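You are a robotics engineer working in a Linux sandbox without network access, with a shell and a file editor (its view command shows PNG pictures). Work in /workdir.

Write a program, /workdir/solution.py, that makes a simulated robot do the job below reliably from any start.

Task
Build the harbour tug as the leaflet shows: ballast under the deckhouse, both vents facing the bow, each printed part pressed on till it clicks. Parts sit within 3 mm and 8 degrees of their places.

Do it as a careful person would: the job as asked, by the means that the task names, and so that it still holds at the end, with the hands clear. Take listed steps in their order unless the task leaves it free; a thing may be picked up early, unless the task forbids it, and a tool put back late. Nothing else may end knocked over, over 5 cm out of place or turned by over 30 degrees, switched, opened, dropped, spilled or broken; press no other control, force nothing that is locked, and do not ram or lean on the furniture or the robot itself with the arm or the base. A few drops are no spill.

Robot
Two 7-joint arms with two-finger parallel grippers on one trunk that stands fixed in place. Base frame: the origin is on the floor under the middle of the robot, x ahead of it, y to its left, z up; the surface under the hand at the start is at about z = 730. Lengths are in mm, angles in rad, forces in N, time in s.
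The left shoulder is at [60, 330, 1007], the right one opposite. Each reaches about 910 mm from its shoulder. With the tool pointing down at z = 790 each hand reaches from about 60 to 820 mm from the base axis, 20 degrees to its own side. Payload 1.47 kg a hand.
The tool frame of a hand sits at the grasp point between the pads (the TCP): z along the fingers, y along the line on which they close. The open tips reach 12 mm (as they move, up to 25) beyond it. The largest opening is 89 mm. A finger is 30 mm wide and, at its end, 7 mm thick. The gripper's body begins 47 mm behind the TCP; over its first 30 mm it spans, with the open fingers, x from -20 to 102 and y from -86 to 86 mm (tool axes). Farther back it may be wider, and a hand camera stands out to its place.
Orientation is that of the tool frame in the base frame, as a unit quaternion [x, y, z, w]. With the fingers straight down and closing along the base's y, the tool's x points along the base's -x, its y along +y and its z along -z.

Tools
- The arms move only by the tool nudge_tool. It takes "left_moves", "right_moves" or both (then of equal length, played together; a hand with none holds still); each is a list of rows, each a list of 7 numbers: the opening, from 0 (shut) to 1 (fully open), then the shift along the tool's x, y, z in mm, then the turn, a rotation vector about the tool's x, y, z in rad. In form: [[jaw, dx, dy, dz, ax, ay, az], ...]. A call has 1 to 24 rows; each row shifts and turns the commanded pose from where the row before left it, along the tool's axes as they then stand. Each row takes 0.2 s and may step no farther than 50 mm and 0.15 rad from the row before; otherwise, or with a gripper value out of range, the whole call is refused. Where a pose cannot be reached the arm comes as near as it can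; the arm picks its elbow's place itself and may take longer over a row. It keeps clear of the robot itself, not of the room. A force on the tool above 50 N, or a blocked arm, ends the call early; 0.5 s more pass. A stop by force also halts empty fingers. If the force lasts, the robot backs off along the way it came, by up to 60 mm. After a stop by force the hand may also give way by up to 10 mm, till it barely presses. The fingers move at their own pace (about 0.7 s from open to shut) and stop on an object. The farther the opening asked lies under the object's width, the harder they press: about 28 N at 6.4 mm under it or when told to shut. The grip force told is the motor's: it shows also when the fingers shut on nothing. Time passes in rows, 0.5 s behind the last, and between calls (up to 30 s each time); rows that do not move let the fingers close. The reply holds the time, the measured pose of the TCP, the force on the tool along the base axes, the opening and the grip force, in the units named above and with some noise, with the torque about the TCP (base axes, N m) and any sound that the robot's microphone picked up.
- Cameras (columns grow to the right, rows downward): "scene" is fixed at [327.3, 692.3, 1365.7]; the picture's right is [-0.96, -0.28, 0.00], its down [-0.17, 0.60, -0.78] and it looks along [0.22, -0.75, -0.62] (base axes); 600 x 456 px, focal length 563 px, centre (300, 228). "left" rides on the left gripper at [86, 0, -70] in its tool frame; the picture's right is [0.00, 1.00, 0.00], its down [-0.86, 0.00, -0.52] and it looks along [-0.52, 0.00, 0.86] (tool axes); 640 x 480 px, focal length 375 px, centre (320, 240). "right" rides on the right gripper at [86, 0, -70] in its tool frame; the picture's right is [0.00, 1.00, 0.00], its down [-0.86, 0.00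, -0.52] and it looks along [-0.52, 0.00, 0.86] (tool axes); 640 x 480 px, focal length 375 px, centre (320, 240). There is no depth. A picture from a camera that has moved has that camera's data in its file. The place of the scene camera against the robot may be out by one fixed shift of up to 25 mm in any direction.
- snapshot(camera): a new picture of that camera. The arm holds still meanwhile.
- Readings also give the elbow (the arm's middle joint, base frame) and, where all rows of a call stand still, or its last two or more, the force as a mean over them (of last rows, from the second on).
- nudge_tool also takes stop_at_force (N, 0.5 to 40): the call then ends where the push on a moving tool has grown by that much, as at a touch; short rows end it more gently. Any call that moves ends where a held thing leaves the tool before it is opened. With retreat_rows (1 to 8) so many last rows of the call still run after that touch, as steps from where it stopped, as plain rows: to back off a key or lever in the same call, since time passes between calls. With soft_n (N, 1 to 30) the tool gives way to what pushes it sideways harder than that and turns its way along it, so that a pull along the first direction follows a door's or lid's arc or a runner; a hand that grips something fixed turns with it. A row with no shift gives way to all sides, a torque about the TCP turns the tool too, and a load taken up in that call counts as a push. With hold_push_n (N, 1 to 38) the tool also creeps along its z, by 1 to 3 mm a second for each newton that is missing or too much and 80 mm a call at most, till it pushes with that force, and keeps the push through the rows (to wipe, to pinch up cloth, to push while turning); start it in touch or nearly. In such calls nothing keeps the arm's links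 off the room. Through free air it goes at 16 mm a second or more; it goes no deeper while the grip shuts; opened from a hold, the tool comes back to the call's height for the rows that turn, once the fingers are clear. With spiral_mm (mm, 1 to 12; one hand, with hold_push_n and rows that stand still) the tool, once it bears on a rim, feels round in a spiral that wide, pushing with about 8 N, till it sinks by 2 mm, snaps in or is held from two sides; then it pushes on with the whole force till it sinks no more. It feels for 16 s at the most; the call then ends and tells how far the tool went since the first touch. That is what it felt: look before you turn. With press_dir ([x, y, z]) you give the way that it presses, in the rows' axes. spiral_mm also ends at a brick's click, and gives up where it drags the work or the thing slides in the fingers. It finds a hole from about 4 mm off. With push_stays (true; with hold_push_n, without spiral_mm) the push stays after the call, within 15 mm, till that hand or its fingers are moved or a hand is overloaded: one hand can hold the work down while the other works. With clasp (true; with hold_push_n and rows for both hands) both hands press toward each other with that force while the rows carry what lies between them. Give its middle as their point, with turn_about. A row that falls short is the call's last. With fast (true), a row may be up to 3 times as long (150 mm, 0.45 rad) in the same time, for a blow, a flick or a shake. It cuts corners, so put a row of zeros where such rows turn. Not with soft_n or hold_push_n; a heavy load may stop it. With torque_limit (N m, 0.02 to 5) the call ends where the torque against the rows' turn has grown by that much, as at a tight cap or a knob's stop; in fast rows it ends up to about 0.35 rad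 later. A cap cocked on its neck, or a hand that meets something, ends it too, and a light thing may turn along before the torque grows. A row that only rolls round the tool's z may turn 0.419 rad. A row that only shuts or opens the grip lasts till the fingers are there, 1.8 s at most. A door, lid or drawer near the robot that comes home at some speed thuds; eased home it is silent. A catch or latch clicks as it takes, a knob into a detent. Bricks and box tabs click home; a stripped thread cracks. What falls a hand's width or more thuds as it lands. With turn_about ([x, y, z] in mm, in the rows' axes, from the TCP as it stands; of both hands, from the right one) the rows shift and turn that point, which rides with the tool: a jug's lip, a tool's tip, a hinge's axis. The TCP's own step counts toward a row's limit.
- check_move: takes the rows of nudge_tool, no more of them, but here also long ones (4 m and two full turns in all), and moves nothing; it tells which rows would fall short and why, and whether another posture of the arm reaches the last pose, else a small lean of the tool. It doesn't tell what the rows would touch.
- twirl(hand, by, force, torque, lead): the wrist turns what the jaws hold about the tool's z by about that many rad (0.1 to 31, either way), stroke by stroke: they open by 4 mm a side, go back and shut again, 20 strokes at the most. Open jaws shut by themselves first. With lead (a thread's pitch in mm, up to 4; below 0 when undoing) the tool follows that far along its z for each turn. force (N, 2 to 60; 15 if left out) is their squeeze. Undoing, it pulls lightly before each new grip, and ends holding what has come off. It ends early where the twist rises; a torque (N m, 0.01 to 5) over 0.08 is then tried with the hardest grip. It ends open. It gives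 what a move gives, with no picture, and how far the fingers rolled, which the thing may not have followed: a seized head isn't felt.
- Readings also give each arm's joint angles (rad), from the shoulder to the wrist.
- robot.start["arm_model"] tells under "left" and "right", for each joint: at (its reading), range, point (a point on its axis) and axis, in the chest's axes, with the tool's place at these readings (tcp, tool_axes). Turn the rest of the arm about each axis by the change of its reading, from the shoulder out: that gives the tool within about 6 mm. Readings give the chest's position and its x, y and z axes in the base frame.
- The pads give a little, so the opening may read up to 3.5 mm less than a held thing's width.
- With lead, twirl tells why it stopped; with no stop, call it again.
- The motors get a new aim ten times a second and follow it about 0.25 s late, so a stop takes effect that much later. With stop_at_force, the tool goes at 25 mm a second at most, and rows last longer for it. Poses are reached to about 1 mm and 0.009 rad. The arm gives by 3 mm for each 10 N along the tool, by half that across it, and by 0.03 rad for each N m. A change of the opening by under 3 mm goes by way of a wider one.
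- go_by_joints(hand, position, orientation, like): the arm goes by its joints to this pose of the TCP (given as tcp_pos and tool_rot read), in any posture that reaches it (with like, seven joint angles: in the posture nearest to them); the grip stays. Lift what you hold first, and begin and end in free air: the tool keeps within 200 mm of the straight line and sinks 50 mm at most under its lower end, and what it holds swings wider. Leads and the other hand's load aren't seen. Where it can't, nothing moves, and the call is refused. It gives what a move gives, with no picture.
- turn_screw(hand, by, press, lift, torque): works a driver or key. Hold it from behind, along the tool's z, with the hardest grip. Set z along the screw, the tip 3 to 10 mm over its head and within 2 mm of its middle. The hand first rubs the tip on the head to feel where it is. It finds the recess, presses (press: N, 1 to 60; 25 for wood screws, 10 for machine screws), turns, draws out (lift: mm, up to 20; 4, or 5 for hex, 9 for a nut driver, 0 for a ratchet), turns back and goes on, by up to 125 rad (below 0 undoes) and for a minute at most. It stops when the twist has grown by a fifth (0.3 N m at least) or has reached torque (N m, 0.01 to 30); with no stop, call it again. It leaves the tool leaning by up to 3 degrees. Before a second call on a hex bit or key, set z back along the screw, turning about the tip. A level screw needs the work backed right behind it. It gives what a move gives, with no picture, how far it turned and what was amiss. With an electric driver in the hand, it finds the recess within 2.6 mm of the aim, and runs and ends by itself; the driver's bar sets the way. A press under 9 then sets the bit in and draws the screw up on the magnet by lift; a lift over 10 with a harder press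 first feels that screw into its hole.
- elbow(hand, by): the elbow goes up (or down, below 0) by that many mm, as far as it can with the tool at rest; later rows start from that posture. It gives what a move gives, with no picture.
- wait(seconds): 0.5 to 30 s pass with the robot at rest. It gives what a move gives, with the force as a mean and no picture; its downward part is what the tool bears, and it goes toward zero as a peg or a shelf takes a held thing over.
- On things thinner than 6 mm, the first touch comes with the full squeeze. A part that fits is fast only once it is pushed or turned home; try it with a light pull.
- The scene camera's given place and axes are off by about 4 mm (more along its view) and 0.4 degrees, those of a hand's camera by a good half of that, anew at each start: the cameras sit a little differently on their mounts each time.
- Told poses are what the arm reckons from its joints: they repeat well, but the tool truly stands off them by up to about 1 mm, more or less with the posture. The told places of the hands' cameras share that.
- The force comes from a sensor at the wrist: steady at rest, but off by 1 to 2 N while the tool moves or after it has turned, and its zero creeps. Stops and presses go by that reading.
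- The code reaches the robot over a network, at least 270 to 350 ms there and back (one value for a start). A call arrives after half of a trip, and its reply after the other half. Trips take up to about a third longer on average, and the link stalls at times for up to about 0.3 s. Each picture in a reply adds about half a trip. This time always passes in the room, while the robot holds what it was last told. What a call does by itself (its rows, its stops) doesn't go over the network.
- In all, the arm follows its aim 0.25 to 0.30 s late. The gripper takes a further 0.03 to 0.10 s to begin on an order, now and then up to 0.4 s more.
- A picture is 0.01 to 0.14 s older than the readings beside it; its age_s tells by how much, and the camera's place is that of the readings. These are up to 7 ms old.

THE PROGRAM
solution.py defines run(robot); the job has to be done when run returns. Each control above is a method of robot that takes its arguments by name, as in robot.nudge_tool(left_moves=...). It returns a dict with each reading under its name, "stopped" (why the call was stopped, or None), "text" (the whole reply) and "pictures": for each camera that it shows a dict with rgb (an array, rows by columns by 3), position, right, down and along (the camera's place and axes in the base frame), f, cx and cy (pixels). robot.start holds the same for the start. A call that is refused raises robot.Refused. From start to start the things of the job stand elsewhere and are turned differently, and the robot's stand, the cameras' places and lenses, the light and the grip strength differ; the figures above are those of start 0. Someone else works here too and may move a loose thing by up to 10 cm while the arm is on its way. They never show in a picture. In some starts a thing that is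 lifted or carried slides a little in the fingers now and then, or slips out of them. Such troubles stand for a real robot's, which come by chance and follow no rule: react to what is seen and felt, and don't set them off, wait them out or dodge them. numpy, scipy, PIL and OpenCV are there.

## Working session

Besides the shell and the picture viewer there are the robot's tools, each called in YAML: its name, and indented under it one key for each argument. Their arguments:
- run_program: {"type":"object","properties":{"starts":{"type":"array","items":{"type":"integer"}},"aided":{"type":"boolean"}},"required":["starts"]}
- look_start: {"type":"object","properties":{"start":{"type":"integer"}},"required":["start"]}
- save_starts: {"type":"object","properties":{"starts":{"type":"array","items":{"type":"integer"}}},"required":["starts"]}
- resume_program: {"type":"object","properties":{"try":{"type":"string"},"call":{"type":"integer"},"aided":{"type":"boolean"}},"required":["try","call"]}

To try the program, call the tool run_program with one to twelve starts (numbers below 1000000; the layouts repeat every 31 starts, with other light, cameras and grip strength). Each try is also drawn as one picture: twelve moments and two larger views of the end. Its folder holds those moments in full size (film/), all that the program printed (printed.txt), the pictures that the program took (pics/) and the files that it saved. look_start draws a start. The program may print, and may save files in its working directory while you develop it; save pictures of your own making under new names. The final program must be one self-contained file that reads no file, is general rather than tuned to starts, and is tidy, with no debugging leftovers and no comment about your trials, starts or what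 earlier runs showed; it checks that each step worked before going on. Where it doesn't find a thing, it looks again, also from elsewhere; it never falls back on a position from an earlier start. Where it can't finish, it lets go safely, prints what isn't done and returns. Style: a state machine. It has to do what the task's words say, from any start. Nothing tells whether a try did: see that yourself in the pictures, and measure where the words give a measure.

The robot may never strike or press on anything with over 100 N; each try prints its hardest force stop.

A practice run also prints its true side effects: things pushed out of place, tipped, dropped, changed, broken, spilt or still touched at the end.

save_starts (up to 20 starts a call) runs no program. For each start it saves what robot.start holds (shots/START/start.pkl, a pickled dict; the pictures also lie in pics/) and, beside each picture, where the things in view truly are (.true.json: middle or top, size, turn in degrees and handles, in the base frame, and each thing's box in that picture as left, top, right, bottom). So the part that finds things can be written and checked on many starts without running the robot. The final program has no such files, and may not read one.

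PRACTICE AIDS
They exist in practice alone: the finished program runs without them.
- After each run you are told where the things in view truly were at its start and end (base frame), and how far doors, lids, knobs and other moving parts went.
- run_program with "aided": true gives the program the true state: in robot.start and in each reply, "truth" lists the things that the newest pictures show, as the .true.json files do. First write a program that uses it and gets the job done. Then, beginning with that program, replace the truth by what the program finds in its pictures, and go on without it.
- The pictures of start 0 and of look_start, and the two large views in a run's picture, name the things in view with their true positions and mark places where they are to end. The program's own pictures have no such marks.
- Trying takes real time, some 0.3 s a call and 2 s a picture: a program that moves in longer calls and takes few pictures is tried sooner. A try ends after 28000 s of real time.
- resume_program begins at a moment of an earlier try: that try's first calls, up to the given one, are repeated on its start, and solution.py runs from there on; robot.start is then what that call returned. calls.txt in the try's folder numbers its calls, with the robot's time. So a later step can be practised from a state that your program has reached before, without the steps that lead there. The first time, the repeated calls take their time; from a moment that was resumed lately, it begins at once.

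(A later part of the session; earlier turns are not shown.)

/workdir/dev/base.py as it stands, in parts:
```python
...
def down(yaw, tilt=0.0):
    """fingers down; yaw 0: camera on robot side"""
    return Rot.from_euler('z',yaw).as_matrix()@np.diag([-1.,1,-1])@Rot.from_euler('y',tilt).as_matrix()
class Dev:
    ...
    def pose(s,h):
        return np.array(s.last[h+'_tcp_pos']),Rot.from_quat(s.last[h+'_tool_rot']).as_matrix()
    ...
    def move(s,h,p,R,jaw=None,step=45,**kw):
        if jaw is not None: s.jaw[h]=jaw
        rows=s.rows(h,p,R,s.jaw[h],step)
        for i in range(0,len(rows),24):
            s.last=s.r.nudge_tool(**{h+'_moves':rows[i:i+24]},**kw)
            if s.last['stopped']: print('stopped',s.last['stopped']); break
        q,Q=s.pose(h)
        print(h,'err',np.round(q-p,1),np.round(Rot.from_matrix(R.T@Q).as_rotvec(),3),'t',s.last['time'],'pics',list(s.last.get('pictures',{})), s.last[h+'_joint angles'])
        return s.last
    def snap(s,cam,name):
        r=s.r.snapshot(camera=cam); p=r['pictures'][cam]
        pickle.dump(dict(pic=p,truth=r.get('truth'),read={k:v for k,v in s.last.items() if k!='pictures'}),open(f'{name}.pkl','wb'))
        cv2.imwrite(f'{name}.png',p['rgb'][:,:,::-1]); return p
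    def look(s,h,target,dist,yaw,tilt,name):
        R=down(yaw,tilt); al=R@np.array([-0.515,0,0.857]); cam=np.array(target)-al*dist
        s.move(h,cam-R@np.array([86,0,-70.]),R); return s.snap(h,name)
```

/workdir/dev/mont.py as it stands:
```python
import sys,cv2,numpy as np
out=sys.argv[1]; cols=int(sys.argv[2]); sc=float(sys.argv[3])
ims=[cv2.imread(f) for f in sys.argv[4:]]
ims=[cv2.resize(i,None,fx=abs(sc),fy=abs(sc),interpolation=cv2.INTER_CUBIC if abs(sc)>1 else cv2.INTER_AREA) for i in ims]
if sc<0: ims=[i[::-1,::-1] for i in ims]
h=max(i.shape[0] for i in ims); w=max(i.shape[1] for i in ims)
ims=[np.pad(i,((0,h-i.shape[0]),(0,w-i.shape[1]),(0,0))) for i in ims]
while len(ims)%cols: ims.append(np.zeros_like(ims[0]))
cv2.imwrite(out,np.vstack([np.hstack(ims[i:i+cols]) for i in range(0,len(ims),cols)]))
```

View /workdir/dev/m.png

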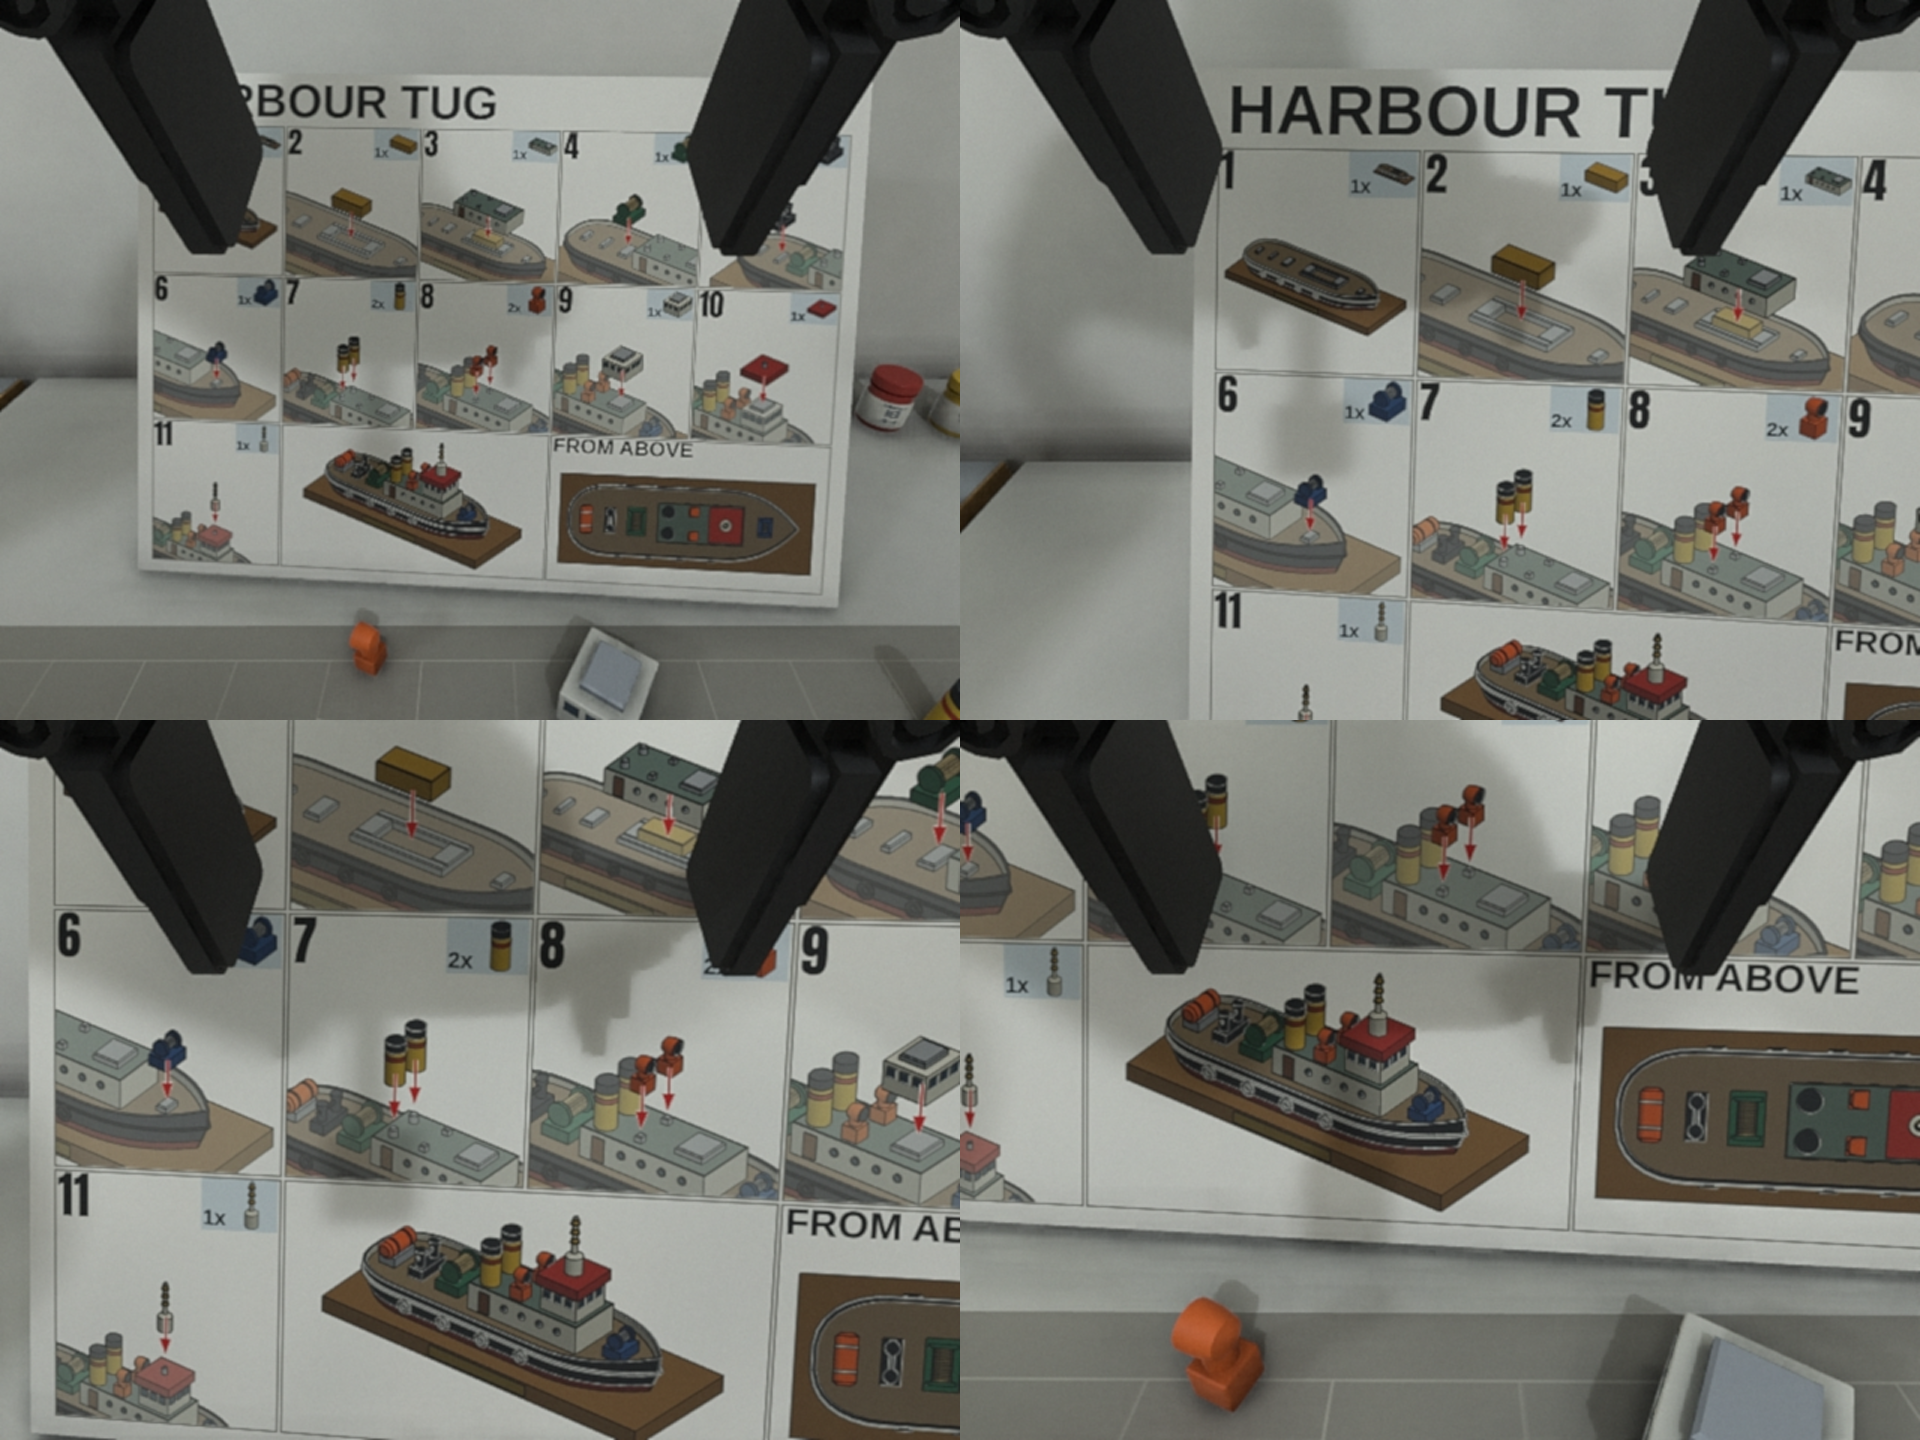

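```bash
cd /workdir; cat > dev/kin.py <<'E'
import numpy as np,pickle
from scipy.spatial.transform import Rotation as Rot
class Arm:
    def __init__(s,start,h):
        m=start['arm_model'][h]; C=np.array(start['chest axes']).T; c=np.array(start['chest position'])
        s.q0=np.array(m['at']); s.lim=np.array(m['range']); s.pt=np.array(m['point'])@C.T+c
        s.ax=np.array(m['axis'])@C.T; s.ax/=np.linalg.norm(s.ax,axis=1)[:,None]
        s.tcp=C@m['tcp']+c; s.R0=C@np.array(m['tool_axes']).T
    def fk(s,q):
        R=np.eye(3);t=np.zeros(3);P=[];A=[]
        for i in range(7):
            P.append(R@s.pt[i]+t);A.append(R@s.ax[i])
            Q=Rot.from_rotvec(s.ax[i]*(q[i]-s.q0[i])).as_matrix()
            t=t+R@(s.pt[i]-Q@s.pt[i]);R=R@Q
        return R@s.tcp+t,R@s.R0,np.array(P),np.array(A)
    def ik(s,p,R,q,it=60):
        q=np.array(q,float)
        for k in range(it):
            t,Q,P,A=s.fk(q)
            e=np.r_[(p-t)/300,Rot.from_matrix(R@Q.T).as_rotvec()]
            if np.abs(e).max()<1e-3: return q
            J=np.vstack([np.cross(A,t-P).T/300,A.T])
            d=J.T@np.linalg.solve(J@J.T+1e-3*np.eye(6),e)
            q=np.clip(q+d*min(1,0.4/np.abs(d).max()),s.lim[:,0],s.lim[:,1])
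        return None
if __name__=='__main__':
    import sys; sys.path.insert(0,'dev'); from base import down
    st=pickle.load(open('shots/0/start.pkl','rb'))
    for h in ('left','right'):
        a=Arm(st,h); t,R,P,A=a.fk(np.zeros(7)); print(h,t.round(1),R.round(3),P.round(1),A.round(3),sep='\n')
    a=Arm(st,'left')
    for k in range(9):
        r=pickle.load(open(f'runs/004_start0/leaf{k}.pkl','rb'))['read']
        t,R,P,A=a.fk(r['left_joint angles']); print(t.round(1),r['left_tcp_pos'],P[3].round(1),r['left_elbow'],np.linalg.norm(P[4]-P[0]))
E
python3 dev/kin.py
```

```text
left
[ -40.9  330.  1889.1]
[[-1. -0. -0.]
 [ 0. -1. -0.]
 [-0. -0.  1.]]
[[  60.2  330.1 1006.9]
 [  60.2  330.1 1006.9]
 [  60.2  330.1 1299.9]
 [ 112.7  330.1 1299.9]
 [  35.2  330.1 1642.3]
 [  35.2  330.1 1642.3]
 [ -40.8  330.  1739.3]]
[[ 0.  0. -1.]
 [ 0.  1.  0.]
 [ 0. -0. -1.]
 [ 0.  1.  0.]
 [ 0.  0. -1.]
 [ 0.  1.  0.]
 [ 0.  0. -1.]]
right
[ -41.1 -329.8 1889.3]
[[-1.  0. -0.]
 [-0. -1. -0.]
 [-0. -0.  1.]]
[[  60.2 -329.9 1006.9]
 [  60.2 -329.9 1006.9]
 [  60.2 -329.9 1299.9]
 [ 112.6 -329.9 1299.9]
 [  35.1 -329.9 1642.4]
 [  35.1 -329.9 1642.4]
 [ -41.  -329.9 1739.5]]
[[ 0.  0.  1.]
 [-0.  1.  0.]
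 [-0. -0.  1.]
 [-0.  1. -0.]
 [-0.  0.  1.]
 [-0.  1.  0.]
 [-0. -0.  1.]]
[830.5 126.3 995.5] [830.3, 125.8, 994.2] [ 334.6  246.2 1085.9] [333.9, 245.9, 1085.8] 648.7396080141207
[829.8 123.6 994.6] [829.5, 124.3, 994.3] [ 334.2  245.1 1086.2] [334.0, 244.8, 1085.8] 648.7498920716587
[829.2 122.1 993.9] [829.4, 122.0, 994.4] [ 333.8  244.4 1086.8] [333.8, 244.0, 1087.1] 648.7591227237718
[828.6 148.5 928.2] [828.3, 148.2, 928.3] [ 314.7  253.  1140.6] [313.9, 253.0, 1141.1] 626.1027024598328
[827.9  73.  923.7] [827.6, 72.2, 924.2] [ 331.7  224.  1066.9] [330.8, 224.1, 1067.2] 648.4142430057688
[826.7  68.4 923.1] [826.4, 68.3, 922.7] [ 333.3  222.8 1056.7] [333.0, 223.0, 1057.1] 648.7647654985778
[788.4 149.5 855.8] [788.3, 150.0, 855.8] [ 297.9  257.  1170.5] [298.0, 257.1, 1171.0] 578.3342974491233
[789.1  22.1 856.3] [788.6, 21.8, 855.9] [ 308.9  204.3 1111.5] [309.1, 203.8, 1112.0] 625.8475629144668
[787.2 -31.7 856.7] [787.1, -31.5, 856.0] [ 318.5  183.4 1025.2] [318.0, 183.0, 1025.2] 648.7518485589828
```

```bash
cd /workdir; python3 - <<'E'
import pickle,numpy as np
allt=pickle.load(open('dev/allt.pkl','rb'))
for s,th in allt.items():
    hull=[t for t in th if t['name']=='tug hull'][0]
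    c=np.array(hull['centre'][:2]); a=np.radians(hull['yaw']); u=np.array([np.cos(a),np.sin(a)])
    dl=lambda p:np.hypot(p[0]-60,p[1]-330); dr=lambda p:np.hypot(p[0]-60,p[1]+330)
    far=[(t['name'].split()[-1],t['centre'][:2],t['yaw'],int(min(dl(t['centre']),dr(t['centre'])))) for t in th if min(dl(t['centre']),dr(t['centre']))>715 and t['name'] not in('corner post',)]
    print(s,'L',[int(dl(c+u*k)) for k in(-115,-30,45,110)],'R',[int(dr(c+u*k)) for k in(-115,-30,45,110)],far)
E
```

```text
0 L [597, 630, 667, 704] R [719, 668, 629, 600] [('vent', [764.0, 77.0], 67.0, 748), ('wheelhouse', [743.0, -46.0], 58.0, 739)]
1 L [579, 587, 604, 625] R [829, 765, 712, 670] [('windlass', [736.0, -14.0], 2.0, 746), ('funnel', [801.0, -59.0], 128.0, 789)]
2 L [663, 580, 508, 446] R [749, 690, 642, 605] [('block', [847.0, 340.0], 137.0, 787), ('funnel', [799.0, -166.0], -98.0, 756), ('wheelhouse', [843.0, -218.0], 87.0, 790)]
3 L [673, 729, 782, 831] R [654, 628, 614, 609] [('raft', [779.0, -156.0], 84.0, 739), ('vent', [775.0, -97.0], 176.0, 752), ('mast', [784.0, -51.0], 171.0, 775)]
4 L [396, 384, 388, 404] R [530, 613, 686, 750] [('vent', [763.0, -174.0], -83.0, 720), ('wheelhouse', [762.0, -70.0], -86.0, 748), ('roof', [703.0, -1.0], -28.0, 722)]
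5 L [629, 647, 672, 699] R [849, 795, 752, 719] [('deckhouse', [850.0, 450.0], -43.0, 799), ('winch', [797.0, 138.0], -131.0, 761), ('mast', [791.0, -126.0], 120.0, 758)]
6 L [386, 454, 518, 575] R [494, 547, 600, 649] [('funnel', [753.0, -74.0], 151.0, 738), ('vent', [724.0, 1.0], 39.0, 741)]
7 L [572, 588, 612, 639] R [812, 752, 704, 666] [('raft', [777.0, 221.0], -101.0, 725), ('funnel', [735.0, 5.0], 45.0, 749)]
8 L [328, 404, 474, 536] R [556, 598, 642, 684] []
9 L [656, 591, 539, 498] R [598, 523, 459, 407] [('funnel', [847.0, -297.0], -125.0, 787), ('funnel', [790.0, -353.0], -36.0, 730)]
10 L [577, 603, 634, 667] R [769, 713, 670, 637] [('raft', [772.0, 54.0], -29.0, 763), ('windlass', [774.0, -110.0], 176.0, 747)]
11 L [393, 443, 495, 545] R [612, 553, 506, 472] [('windlass', [770.0, -192.0], 24.0, 723), ('roof', [882.0, -169.0], -81.0, 837)]
12 L [609, 620, 639, 662] R [795, 731, 679, 637] [('bollard', [764.0, 156.0], 112.0, 725)]
13 L [549, 574, 606, 639] R [843, 793, 754, 725] [('block', [760.0, 479.0], 124.0, 715), ('windlass', [760.0, 183.0], 107.0, 715), ('funnel', [768.0, -40.0], 68.0, 765), ('vent', [772.0, 84.0], 155.0, 753)]
14 L [542, 558, 581, 608] R [818, 757, 708, 669] [('winch', [751.0, 72.0], -144.0, 737), ('bollard', [753.0, 569.0], 55.0, 733), ('funnel', [765.0, 6.0], -162.0, 775)]
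15 L [629, 665, 704, 742] R [708, 660, 624, 599] []
16 L [505, 526, 555, 587] R [768, 706, 657, 618] [('deckhouse', [807.0, 390.0], 174.0, 749), ('raft', [714.0, -30.0], 164.0, 719), ('windlass', [771.0, 112.0], 93.0, 743)]
17 L [584, 635, 685, 732] R [634, 593, 565, 547] [('block', [729.0, 4.0], 136.0, 744), ('raft', [782.0, -82.0], -70.0, 763)]
18 L [643, 560, 486, 423] R [651, 601, 565, 539] [('deckhouse', [858.0, 342.0], 114.0, 798), ('winch', [749.0, 81.0], 165.0, 732), ('funnel', [759.0, -100.0], 38.0, 735)]
19 L [516, 527, 548, 574] R [799, 734, 680, 637] [('windlass', [790.0, 68.0], -38.0, 775), ('vent', [767.0, -82.0], 127.0, 749)]
20 L [754, 683, 623, 575] R [672, 595, 529, 474] [('raft', [862.0, 263.0], 142.0, 804)]
21 L [581, 604, 633, 664] R [818, 765, 723, 691] [('funnel', [786.0, -18.0], 98.0, 790), ('mast', [774.0, 132.0], 157.0, 740)]
22 L [437, 504, 567, 624] R [527, 590, 650, 705] []
23 L [356, 439, 512, 576] R [635, 678, 722, 764] []
24 L [483, 551, 614, 671] R [530, 597, 660, 716] [('block', [788.0, 225.0], 51.0, 735), ('funnel', [839.0, -299.0], 140.0, 779)]
25 L [557, 476, 404, 344] R [582, 581, 591, 606] [('vent', [719.0, 34.0], 39.0, 722), ('vent', [886.0, -111.0], -24.0, 854)]
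26 L [581, 612, 648, 684] R [737, 684, 643, 612] []
27 L [631, 552, 485, 428] R [676, 613, 562, 523] [('block', [816.0, 454.0], 23.0, 766), ('vent', [773.0, -175.0], 26.0, 729), ('vent', [790.0, -72.0], -34.0, 774)]
28 L [579, 606, 638, 671] R [738, 682, 637, 603] [('bollard', [703.0, 1.0], -167.0, 722), ('vent', [753.0, 32.0], 4.0, 754), ('wheelhouse', [841.0, -234.0], 150.0, 786)]
29 L [772, 708, 655, 613] R [587, 600, 621, 646] [('funnel', [739.0, 28.0], -138.0, 743), ('vent', [791.0, 231.0], -5.0, 737)]
30 L [738, 681, 637, 604] R [563, 591, 625, 659] [('raft', [825.0, -46.0], -2.0, 816), ('funnel', [777.0, -328.0], 25.0, 717), ('wheelhouse', [808.0, -391.0], 132.0, 750)]
```

```bash
cd /workdir; cat > dev/e2.py <<'E'
def run(robot):
    d=Dev(robot)
    th=robot.start['truth']
    if isinstance(th,dict): print(th.keys()); th=th['things']
    print(th[0])
    park={'left':[300,520,1000],'right':[300,-520,1000]}
    sh={'left':np.array([60,330]),'right':np.array([60,-330])}
    done=set()
    for h,o in (('left','right'),('right','left')):
        d.move(o,park[o],down(0))
        yaws=[-0.1,-0.9,-1.7,-2.5,-3.3,-4.1,-4.9]
        for i,t in enumerate(th):
            c=np.array(t['centre']); n=t['name'].split()[-1]
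            dist={k:np.linalg.norm(c[:2]-sh[k]) for k in sh}
            if n in('post','leaflet') or n in done: continue
            if n!='hull' and (dist[h]>670 or dist[h]>dist[o]): continue
            if n!='hull': done.add(n)
            top=t['foot_top_z'][1]
            hz={'hull':880,'deckhouse':830}.get(n,max(top+30,805))
            p,R=d.pose(h); d.move(h,[p[0],p[1],max(p[2],860)],R)
            d.move(h,[c[0],c[1],870],down(yaws[0]))
            for k,y in enumerate(yaws):
                d.move(h,[c[0],c[1],hz],down(y)); d.snap(h,f'{n}_{h[0]}{k}')
            y=yaws[-1]
            if n=='hull':
                a=np.radians(t['yaw']);u=np.array([np.cos(a),np.sin(a),0])
                for j,k in enumerate((-100,0,100)):
                    d.move(h,c+u*k+[0,0,70],down(y)); d.snap(h,f'{n}_{h[0]}c{j}')
            yaws=yaws[::-1]
        if yaws[0]<-1:
            p,R=d.pose(h)
            for y in (-4.9,-3,-1.5,0): d.move(h,[p[0],p[1],950],down(y))
        else:
            p,R=d.pose(h); d.move(h,[p[0],p[1],950],R)
E
cat dev/base.py dev/e2.py > solution.py
```

```text
(no output)
```

run_program:
  starts: [22]
  aided: true

```text
start 22: the program ran to its end; ended at 279 s after 195 calls; force stops 0; side effects: none; picture: runs/005_start22/film.png
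truly, at the start (base frame, mm): tug hull middle [523.0, 74.0, 757.0], turned 4.0 degrees; ballast block middle [537.0, 381.0, 739.0], turned 75.0 degrees; deckhouse middle [649.0, 235.0, 747.0], turned 95.0 degrees; towing winch middle [443.0, 310.0, 744.0], turned 47.0 degrees; towing bollard middle [759.0, 316.0, 743.0], turned -20.0 degrees; life raft middle [664.0, 461.0, 742.0], turned -50.0 degrees; anchor windlass middle [628.0, -282.0, 741.0], turned 177.0 degrees; tug funnel middle [690.0, -23.0, 750.0], turned -163.0 degrees; tug funnel middle [547.0, -93.0, 750.0], turned 46.0 degrees; cowl vent middle [618.0, 368.0, 744.0], turned 164.0 degrees; cowl vent middle [677.0, -84.0, 744.0], turned 128.0 degrees; wheelhouse middle [492.0, -268.0, 744.0], turned -94.0 degrees; wheelhouse roof middle [757.0, -194.0, 739.0], turned 1.0 degrees; lamp mast middle [543.0, -23.0, 757.0], turned -111.0 degrees; corner post middle [536.0, -369.0, 766.0], turned 82.0 degrees; corner post middle [530.0, -431.0, 766.0], turned -96.0 degrees
truly, at the end (base frame, mm): tug hull middle [523.0, 74.0, 757.0], turned 4.0 degrees; ballast block middle [537.0, 381.0, 739.0], turned 75.0 degrees; deckhouse middle [649.0, 235.0, 747.0], turned 95.0 degrees; towing winch middle [443.0, 310.0, 744.0], turned 47.0 degrees; towing bollard middle [759.0, 316.0, 743.0], turned -20.0 degrees; life raft middle [664.0, 461.0, 742.0], turned -50.0 degrees; anchor windlass middle [628.0, -282.0, 741.0], turned 177.0 degrees; tug funnel middle [690.0, -23.0, 750.0], turned -163.0 degrees; tug funnel middle [547.0, -93.0, 750.0], turned 46.0 degrees; cowl vent middle [618.0, 368.0, 744.0], turned 164.0 degrees; cowl vent middle [677.0, -84.0, 744.0], turned 128.0 degrees; wheelhouse middle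 [492.0, -268.0, 744.0], turned -94.0 degrees; wheelhouse roof middle [757.0, -194.0, 739.0], turned 1.0 degrees; lamp mast middle [543.0, -23.0, 757.0], turned -111.0 degrees; corner post middle [536.0, -369.0, 766.0], turned 82.0 degrees; harbour tug leaflet middle [897.0, 135.0, 863.0], turned -92.0 degrees
.7 pics [] [1.374, 0.648, -1.084, 1.866, 0.663, 1.04, 1.772]
right err [-1.   0.7  0.7] [-0.002 -0.001 -0.003] t 226.6 pics [] [1.618, 0.347, -1.517, 2.293, 0.456, 0.883, 1.559]
right err [ 0.3 -0.4  0.7] [-0.005  0.006  0.002] t 227.9 pics [] [1.314, 0.442, -1.173, 2.323, 0.614, 0.745, 1.456]
right err [-0.1  0.8 -0.5] [0.001 0.002 0.004] t 230.6 pics [] [1.171, 0.323, -1.018, 2.347, 0.447, 0.668, 0.78]
right err [ 0.5 -0.7  0.4] [ 0.002  0.002 -0.006] t 233.4 pics [] [1.03, 0.264, -0.88, 2.353, 0.342, 0.646, 0.042]
right err [ 0.2 -0.2 -0.3] [ 0.     0.    -0.001] t 236.1 pics [] [0.874, 0.225, -0.724, 2.356, 0.251, 0.63, -0.684]
right err [ 0.2 -0.8 -0.1] [-0.001  0.002  0.002] t 238.8 pics [] [0.778, 0.206, -0.632, 2.361, 0.209, 0.621, -1.452]
right err [-0.2 -0.1 -0.5] [-0.002  0.001 -0.002] t 241.5 pics [] [0.646, 0.188, -0.497, 2.363, 0.157, 0.616, -2.215]
right err [-0.3  0.1  0.5] [-0.002  0.     0.002] t 244.2 pics [] [0.525, 0.176, -0.379, 2.363, 0.117, 0.616, -2.985]
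right err [-0.4  0.  -0.5] [-0.    -0.002  0.002] t 246.0 pics [] [0.531, 0.047, -0.389, 2.327, 0.028, 0.77, -2.915]
right err [ 1.5  0.4 -0.7] [0.004 0.004 0.004] t 248.1 pics [] [0.775, 0.459, -0.244, 1.73, 0.126, 0.976, -2.553]
right err [-0.6 -0.4 -0.1] [ 0.002  0.004 -0.004] t 249.6 pics [] [0.785, 0.536, -0.25, 1.787, 0.169, 0.843, -2.592]
right err [ 0.4  0.6 -1. ] [-0.001 -0.002  0.002] t 252.3 pics [] [0.916, 0.562, -0.4, 1.784, 0.278, 0.85, -1.852]
right err [-0.7 -0.2  0.7] [-0.003  0.     0.002] t 255.0 pics [] [1.044, 0.592, -0.552, 1.785, 0.387, 0.873, -1.122]
right err [0.  0.2 0.8] [ 0.001  0.004 -0.001] t 257.6 pics [] [1.161, 0.646, -0.7, 1.772, 0.513, 0.911, -0.405]
right err [-0.3 -0.2  0.3] [-0.    -0.002 -0.002] t 260.5 pics [] [1.26, 0.714, -0.836, 1.758, 0.635, 0.965, 0.323]
right err [0.1 0.  0.4] [ 0.002 -0.001  0.   ] t 263.2 pics [] [1.346, 0.791, -0.963, 1.745, 0.757, 1.023, 1.056]
right err [ 1.1  0.2 -0.7] [0.002 0.001 0.002] t 265.9 pics [] [1.412, 0.88, -1.075, 1.731, 0.867, 1.087, 1.805]
right err [-0.4  1.2 -0.6] [-0.001  0.002 -0.001] t 269.0 pics [] [1.463, 0.731, -1.243, 1.576, 0.703, 1.353, 1.894]
right err [-0.2 -0.8 -0.3] [-0.002 -0.004 -0.001] t 272.7 pics [] [1.283, 0.524, -0.911, 1.604, 0.431, 1.234, 0.147]
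right err [ 0.6  0.6 -0.6] [-0.006 -0.    -0.001] t 275.8 pics [] [1.082, 0.426, -0.628, 1.621, 0.264, 1.176, -1.246]
right err [-0.1 -0.4 -0.4] [-0.002  0.002  0.002] t 279.0 pics [] [0.918, 0.389, -0.426, 1.62, 0.173, 1.171, -2.688]
```

```bash
cd /workdir; ls runs/*start22/*.png | xargs -n1 basename | tr '\n' ' '
```

```text
block_l0.png block_l1.png block_l2.png block_l3.png block_l4.png block_l5.png block_l6.png deckhouse_l0.png deckhouse_l1.png deckhouse_l2.png deckhouse_l3.png deckhouse_l4.png deckhouse_l5.png deckhouse_l6.png film.png funnel_r0.png funnel_r1.png funnel_r2.png funnel_r3.png funnel_r4.png funnel_r5.png funnel_r6.png hull_l0.png hull_l1.png hull_l2.png hull_l3.png hull_l4.png hull_l5.png hull_l6.png hull_lc0.png hull_lc1.png hull_lc2.png hull_r0.png hull_r1.png hull_r2.png hull_r3.png hull_r4.png hull_r5.png hull_r6.png hull_rc0.png hull_rc1.png hull_rc2.png mast_r0.png mast_r1.png mast_r2.png mast_r3.png mast_r4.png mast_r5.png mast_r6.png raft_l0.png raft_l1.png raft_l2.png raft_l3.png raft_l4.png raft_l5.png raft_l6.png vent_l0.png vent_l1.png vent_l2.png vent_l3.png vent_l4.png vent_l5.png vent_l6.png wheelhouse_r0.png wheelhouse_r1.png wheelhouse_r2.png wheelhouse_r3.png wheelhouse_r4.png wheelhouse_r5.png wheelhouse_r6.png winch_l0.png winch_l1.png winch_l2.png winch_l3.png winch_l4.png winch_l5.png winch_l6.png windlass_r0.png windlass_r1.png windlass_r2.png windlass_r3.png windlass_r4.png windlass_r5.png windlass_r6.png 
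```

```bash
cd /workdir; R=runs/005_start22; python3 dev/mont.py dev/m.png 3 1 $R/hull_l0.png $R/hull_l2.png $R/hull_r3.png $R/hull_lc0.png $R/hull_lc1.png $R/hull_lc2.png $R/deckhouse_l0.png $R/deckhouse_l2.png $R/deckhouse_l5.png
```

```text
(no output)
```

View /workdir/dev/m.png

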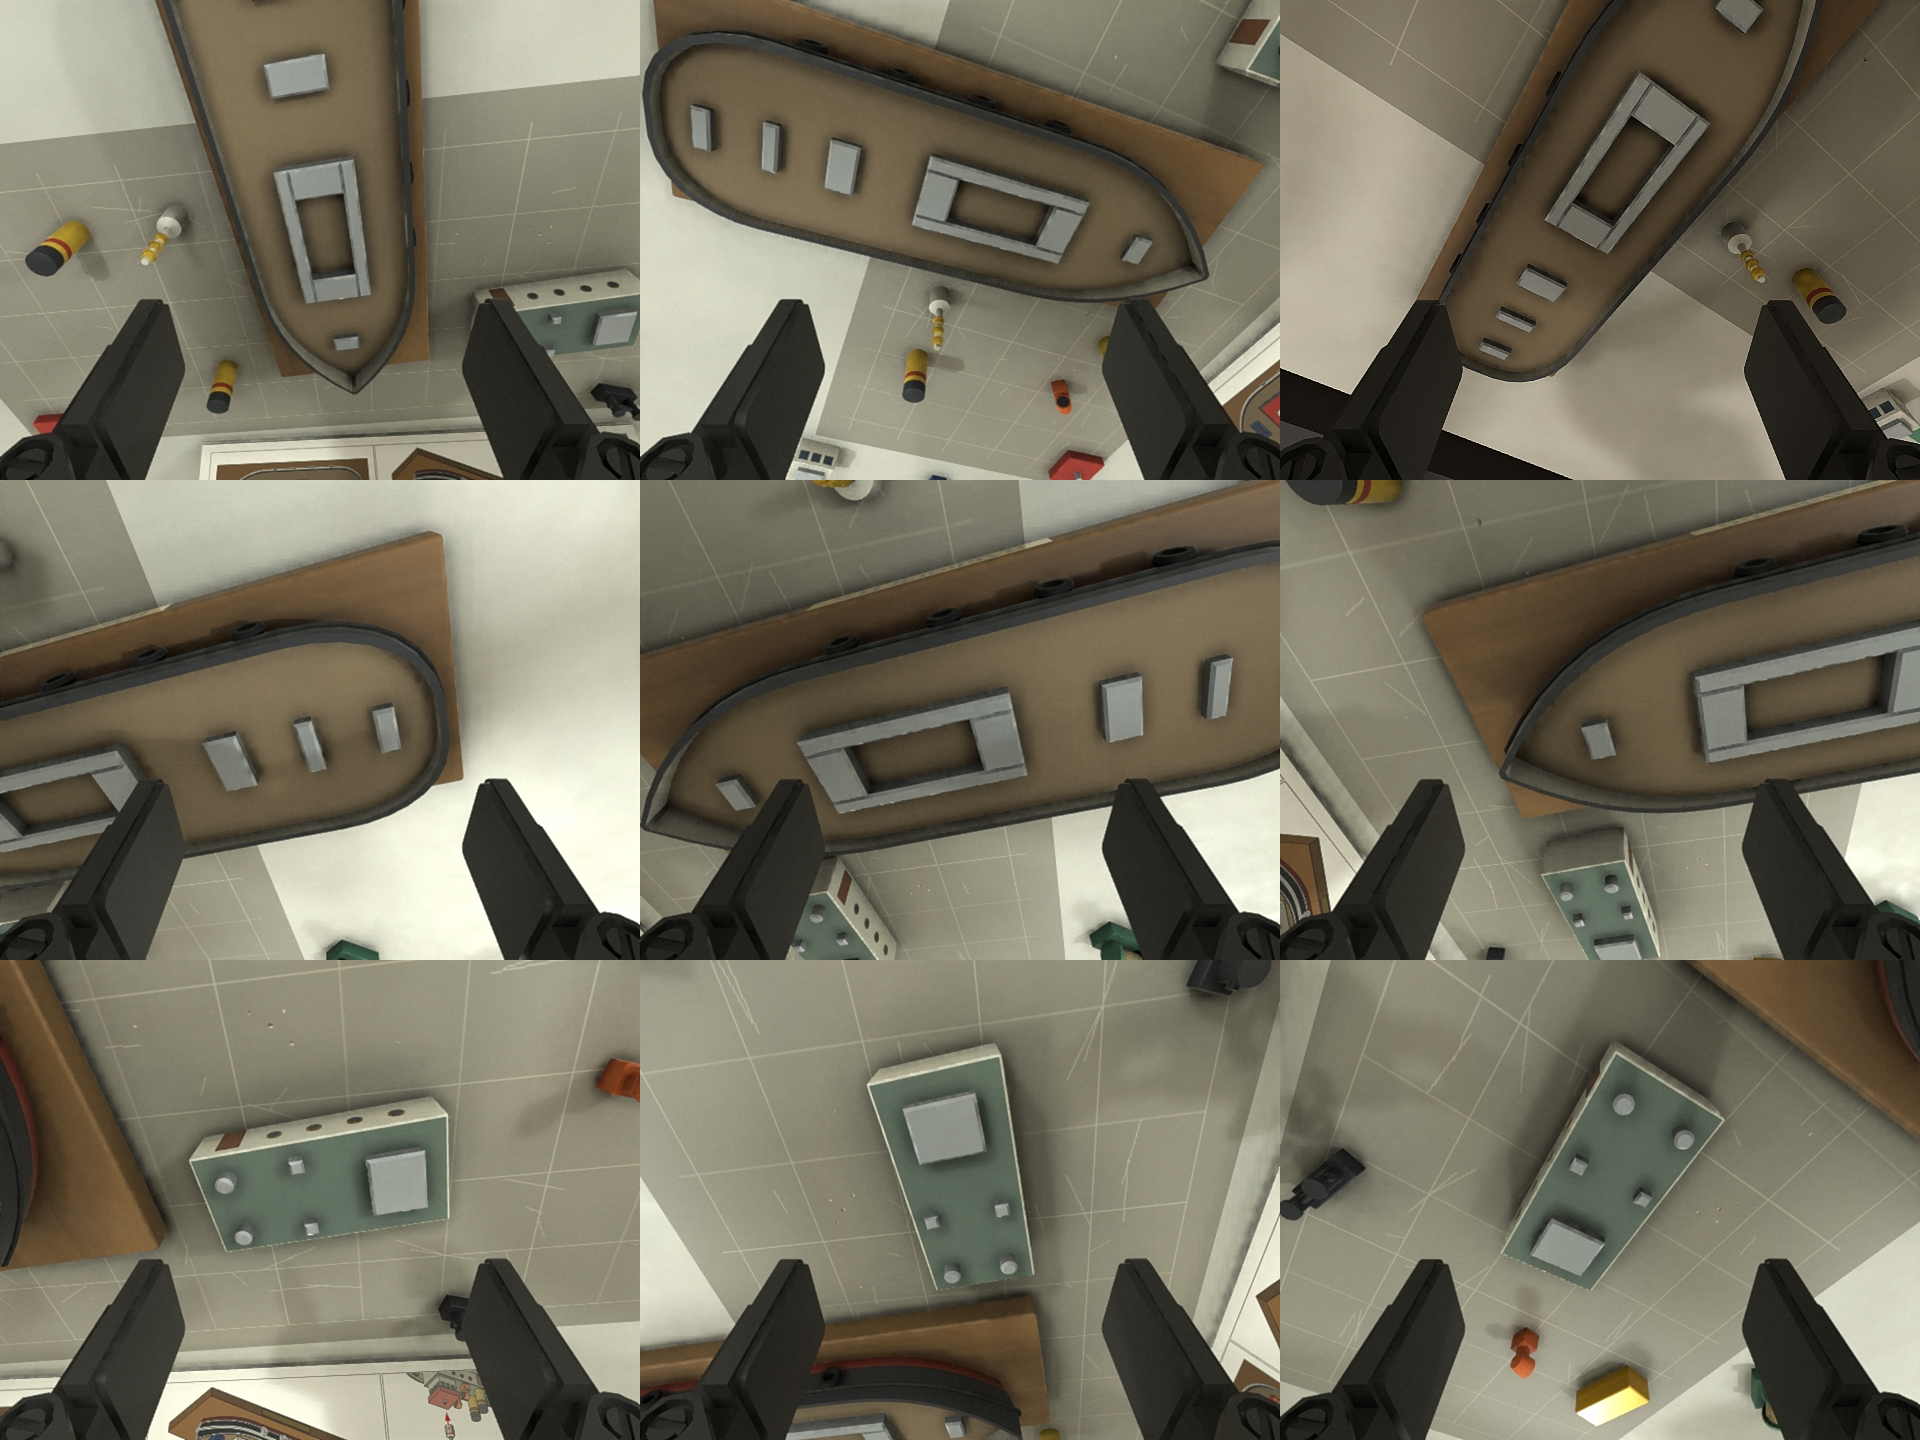

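```bash
cd /workdir; cat > dev/crops.py <<'E'
import sys,pickle,glob,numpy as np,cv2
def proj(p,X):
    d=np.asarray(X,float)-p['position']; z=d@p['along']
    return np.stack([p['cx']+p['f']*(d@p['right'])/z,p['cy']+p['f']*(d@p['down'])/z],-1)
rows=[]
for spec in sys.argv[2:]:
    run,n,half=spec.split(':'); half=int(half); row=[]
    for f in sorted(glob.glob(f'runs/{run}*/{n}_*.pkl'))[:7]:
        d=pickle.load(open(f,'rb')); p=d['pic']
        tcp=np.array(d['read'][('left' if '_l' in f.split('/')[-1] else 'right')+'_tcp_pos'])
        t=min([t for t in d['truth'] if t['name'].split()[-1]==n],key=lambda t:np.linalg.norm(np.array(t['centre'])-tcp))
        u,v=proj(p,t['centre']).astype(int)
        c=np.pad(p['rgb'],((200,200),(200,200),(0,0)))[v+200-half:v+200+half,u+200-half:u+200+half][::-1,::-1,::-1]
        c=(255*(c/255.)**0.7).astype(np.uint8)
        row.append(cv2.resize(c,(280,280),interpolation=cv2.INTER_CUBIC))
    rows.append(np.hstack(row))
cv2.imwrite(sys.argv[1],np.vstack(rows))
E
python3 dev/crops.py dev/m.png 005:winch:65 005:raft:60 005:windlass:50 005:vent:40 005:wheelhouse:75 005:mast:70 005:funnel:55
```

```text
(no output)
```

View /workdir/dev/m.png

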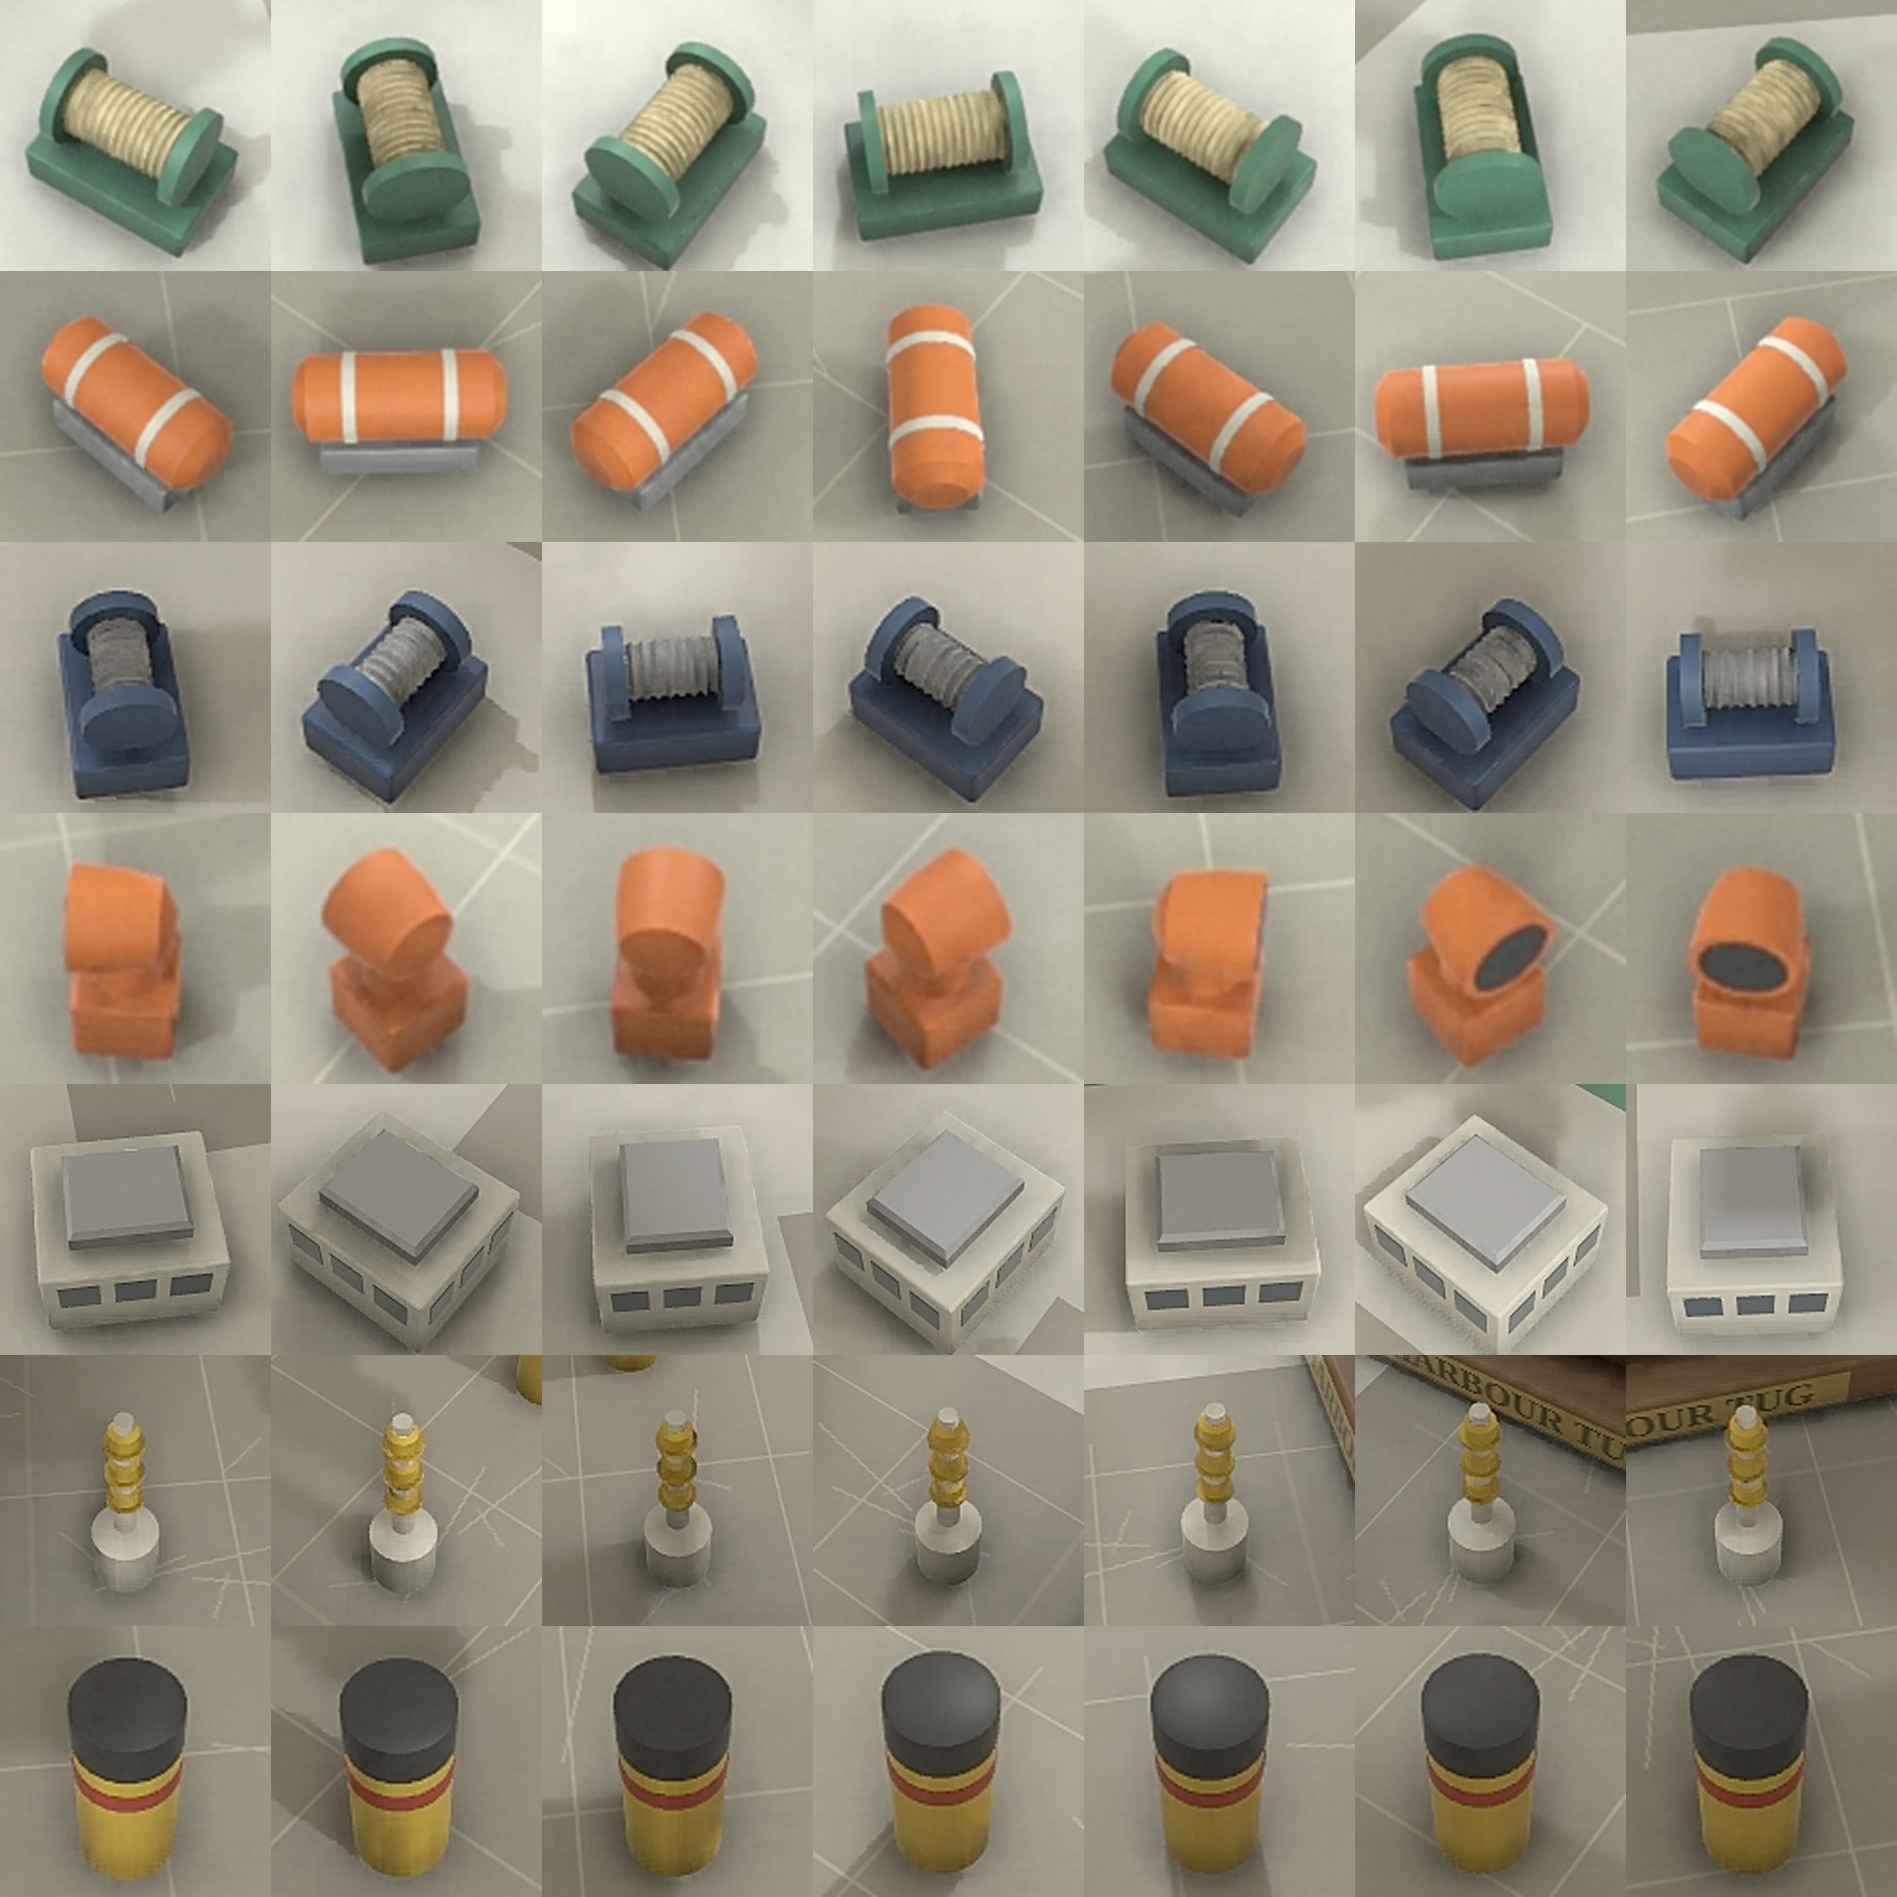

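```bash
cd /workdir; head -2 runs/005_start22/printed.txt | cut -c1-600; sed -i "s/^        print(h,'err'/        if np.linalg.norm(q-p)>3: print(h,'err'/" dev/base.py; cat > dev/e3.py <<'E'
def run(robot):
    d=Dev(robot)
    th=robot.start['truth']
    T={t['name'].split()[-1]:t for t in th}
    park={'left':[300,520,1000],'right':[300,-520,1000]}
    for h,o,names in (('left','right',('bollard',)),('right','left',('roof',))):
        d.move(o,park[o],down(0))
        yaws=[-0.1,-0.9,-1.7,-2.5,-3.3,-4.1,-4.9]
        for n in names:
            t=T[n]; c=np.array(t['centre'])
            d.move(h,[c[0],c[1],870],down(yaws[0]))
            for k,y in enumerate(yaws):
                d.move(h,[c[0],c[1],800],down(y)); d.snap(h,f'{n}_{h[0]}{k}')
            p,R=d.pose(h)
            for y in (-4.9,-3,-1.5,0): d.move(h,[p[0],p[1],950],down(y))
    # the left hand seen by the right one
    d.move('right',[450,-250,950],down(-0.5))
    for y in (-1.5,-3,-4.71): d.move('right',[450,-250,950],down(y))
    d.look('right',[450,150,1020],380,-4.71,-1.03,'hand0')
    k=0
    for y,j in ((0,1),(-1.571,1),(-3.14,0.5),(-3.14,0.15),(-1.571,0)):
        d.move('left',[450,150,930],down(y),jaw=j); d.move('left',[450,150,930],down(y))
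        d.snap('right',f'hand{k}'); d.snap('left',f'own{k}'); k+=1; print(d.last['left_finger_gap'])
E
cat dev/base.py dev/e3.py > solution.py
```

```text
{'name': 'tug hull', 'centre': [523.0, 74.0, 757.0], 'size': [324.0, 120.0, 55.0], 'yaw': 4.0, 'tilt': 0, 'foot_top_z': [730.0, 785.0]}
right err [0.4 0.1 1. ] [ 0.002  0.    -0.002] t 3.6 pics [] [0.74, -1.223, -0.869, 2.389, -0.817, 1.738, -2.962]
```

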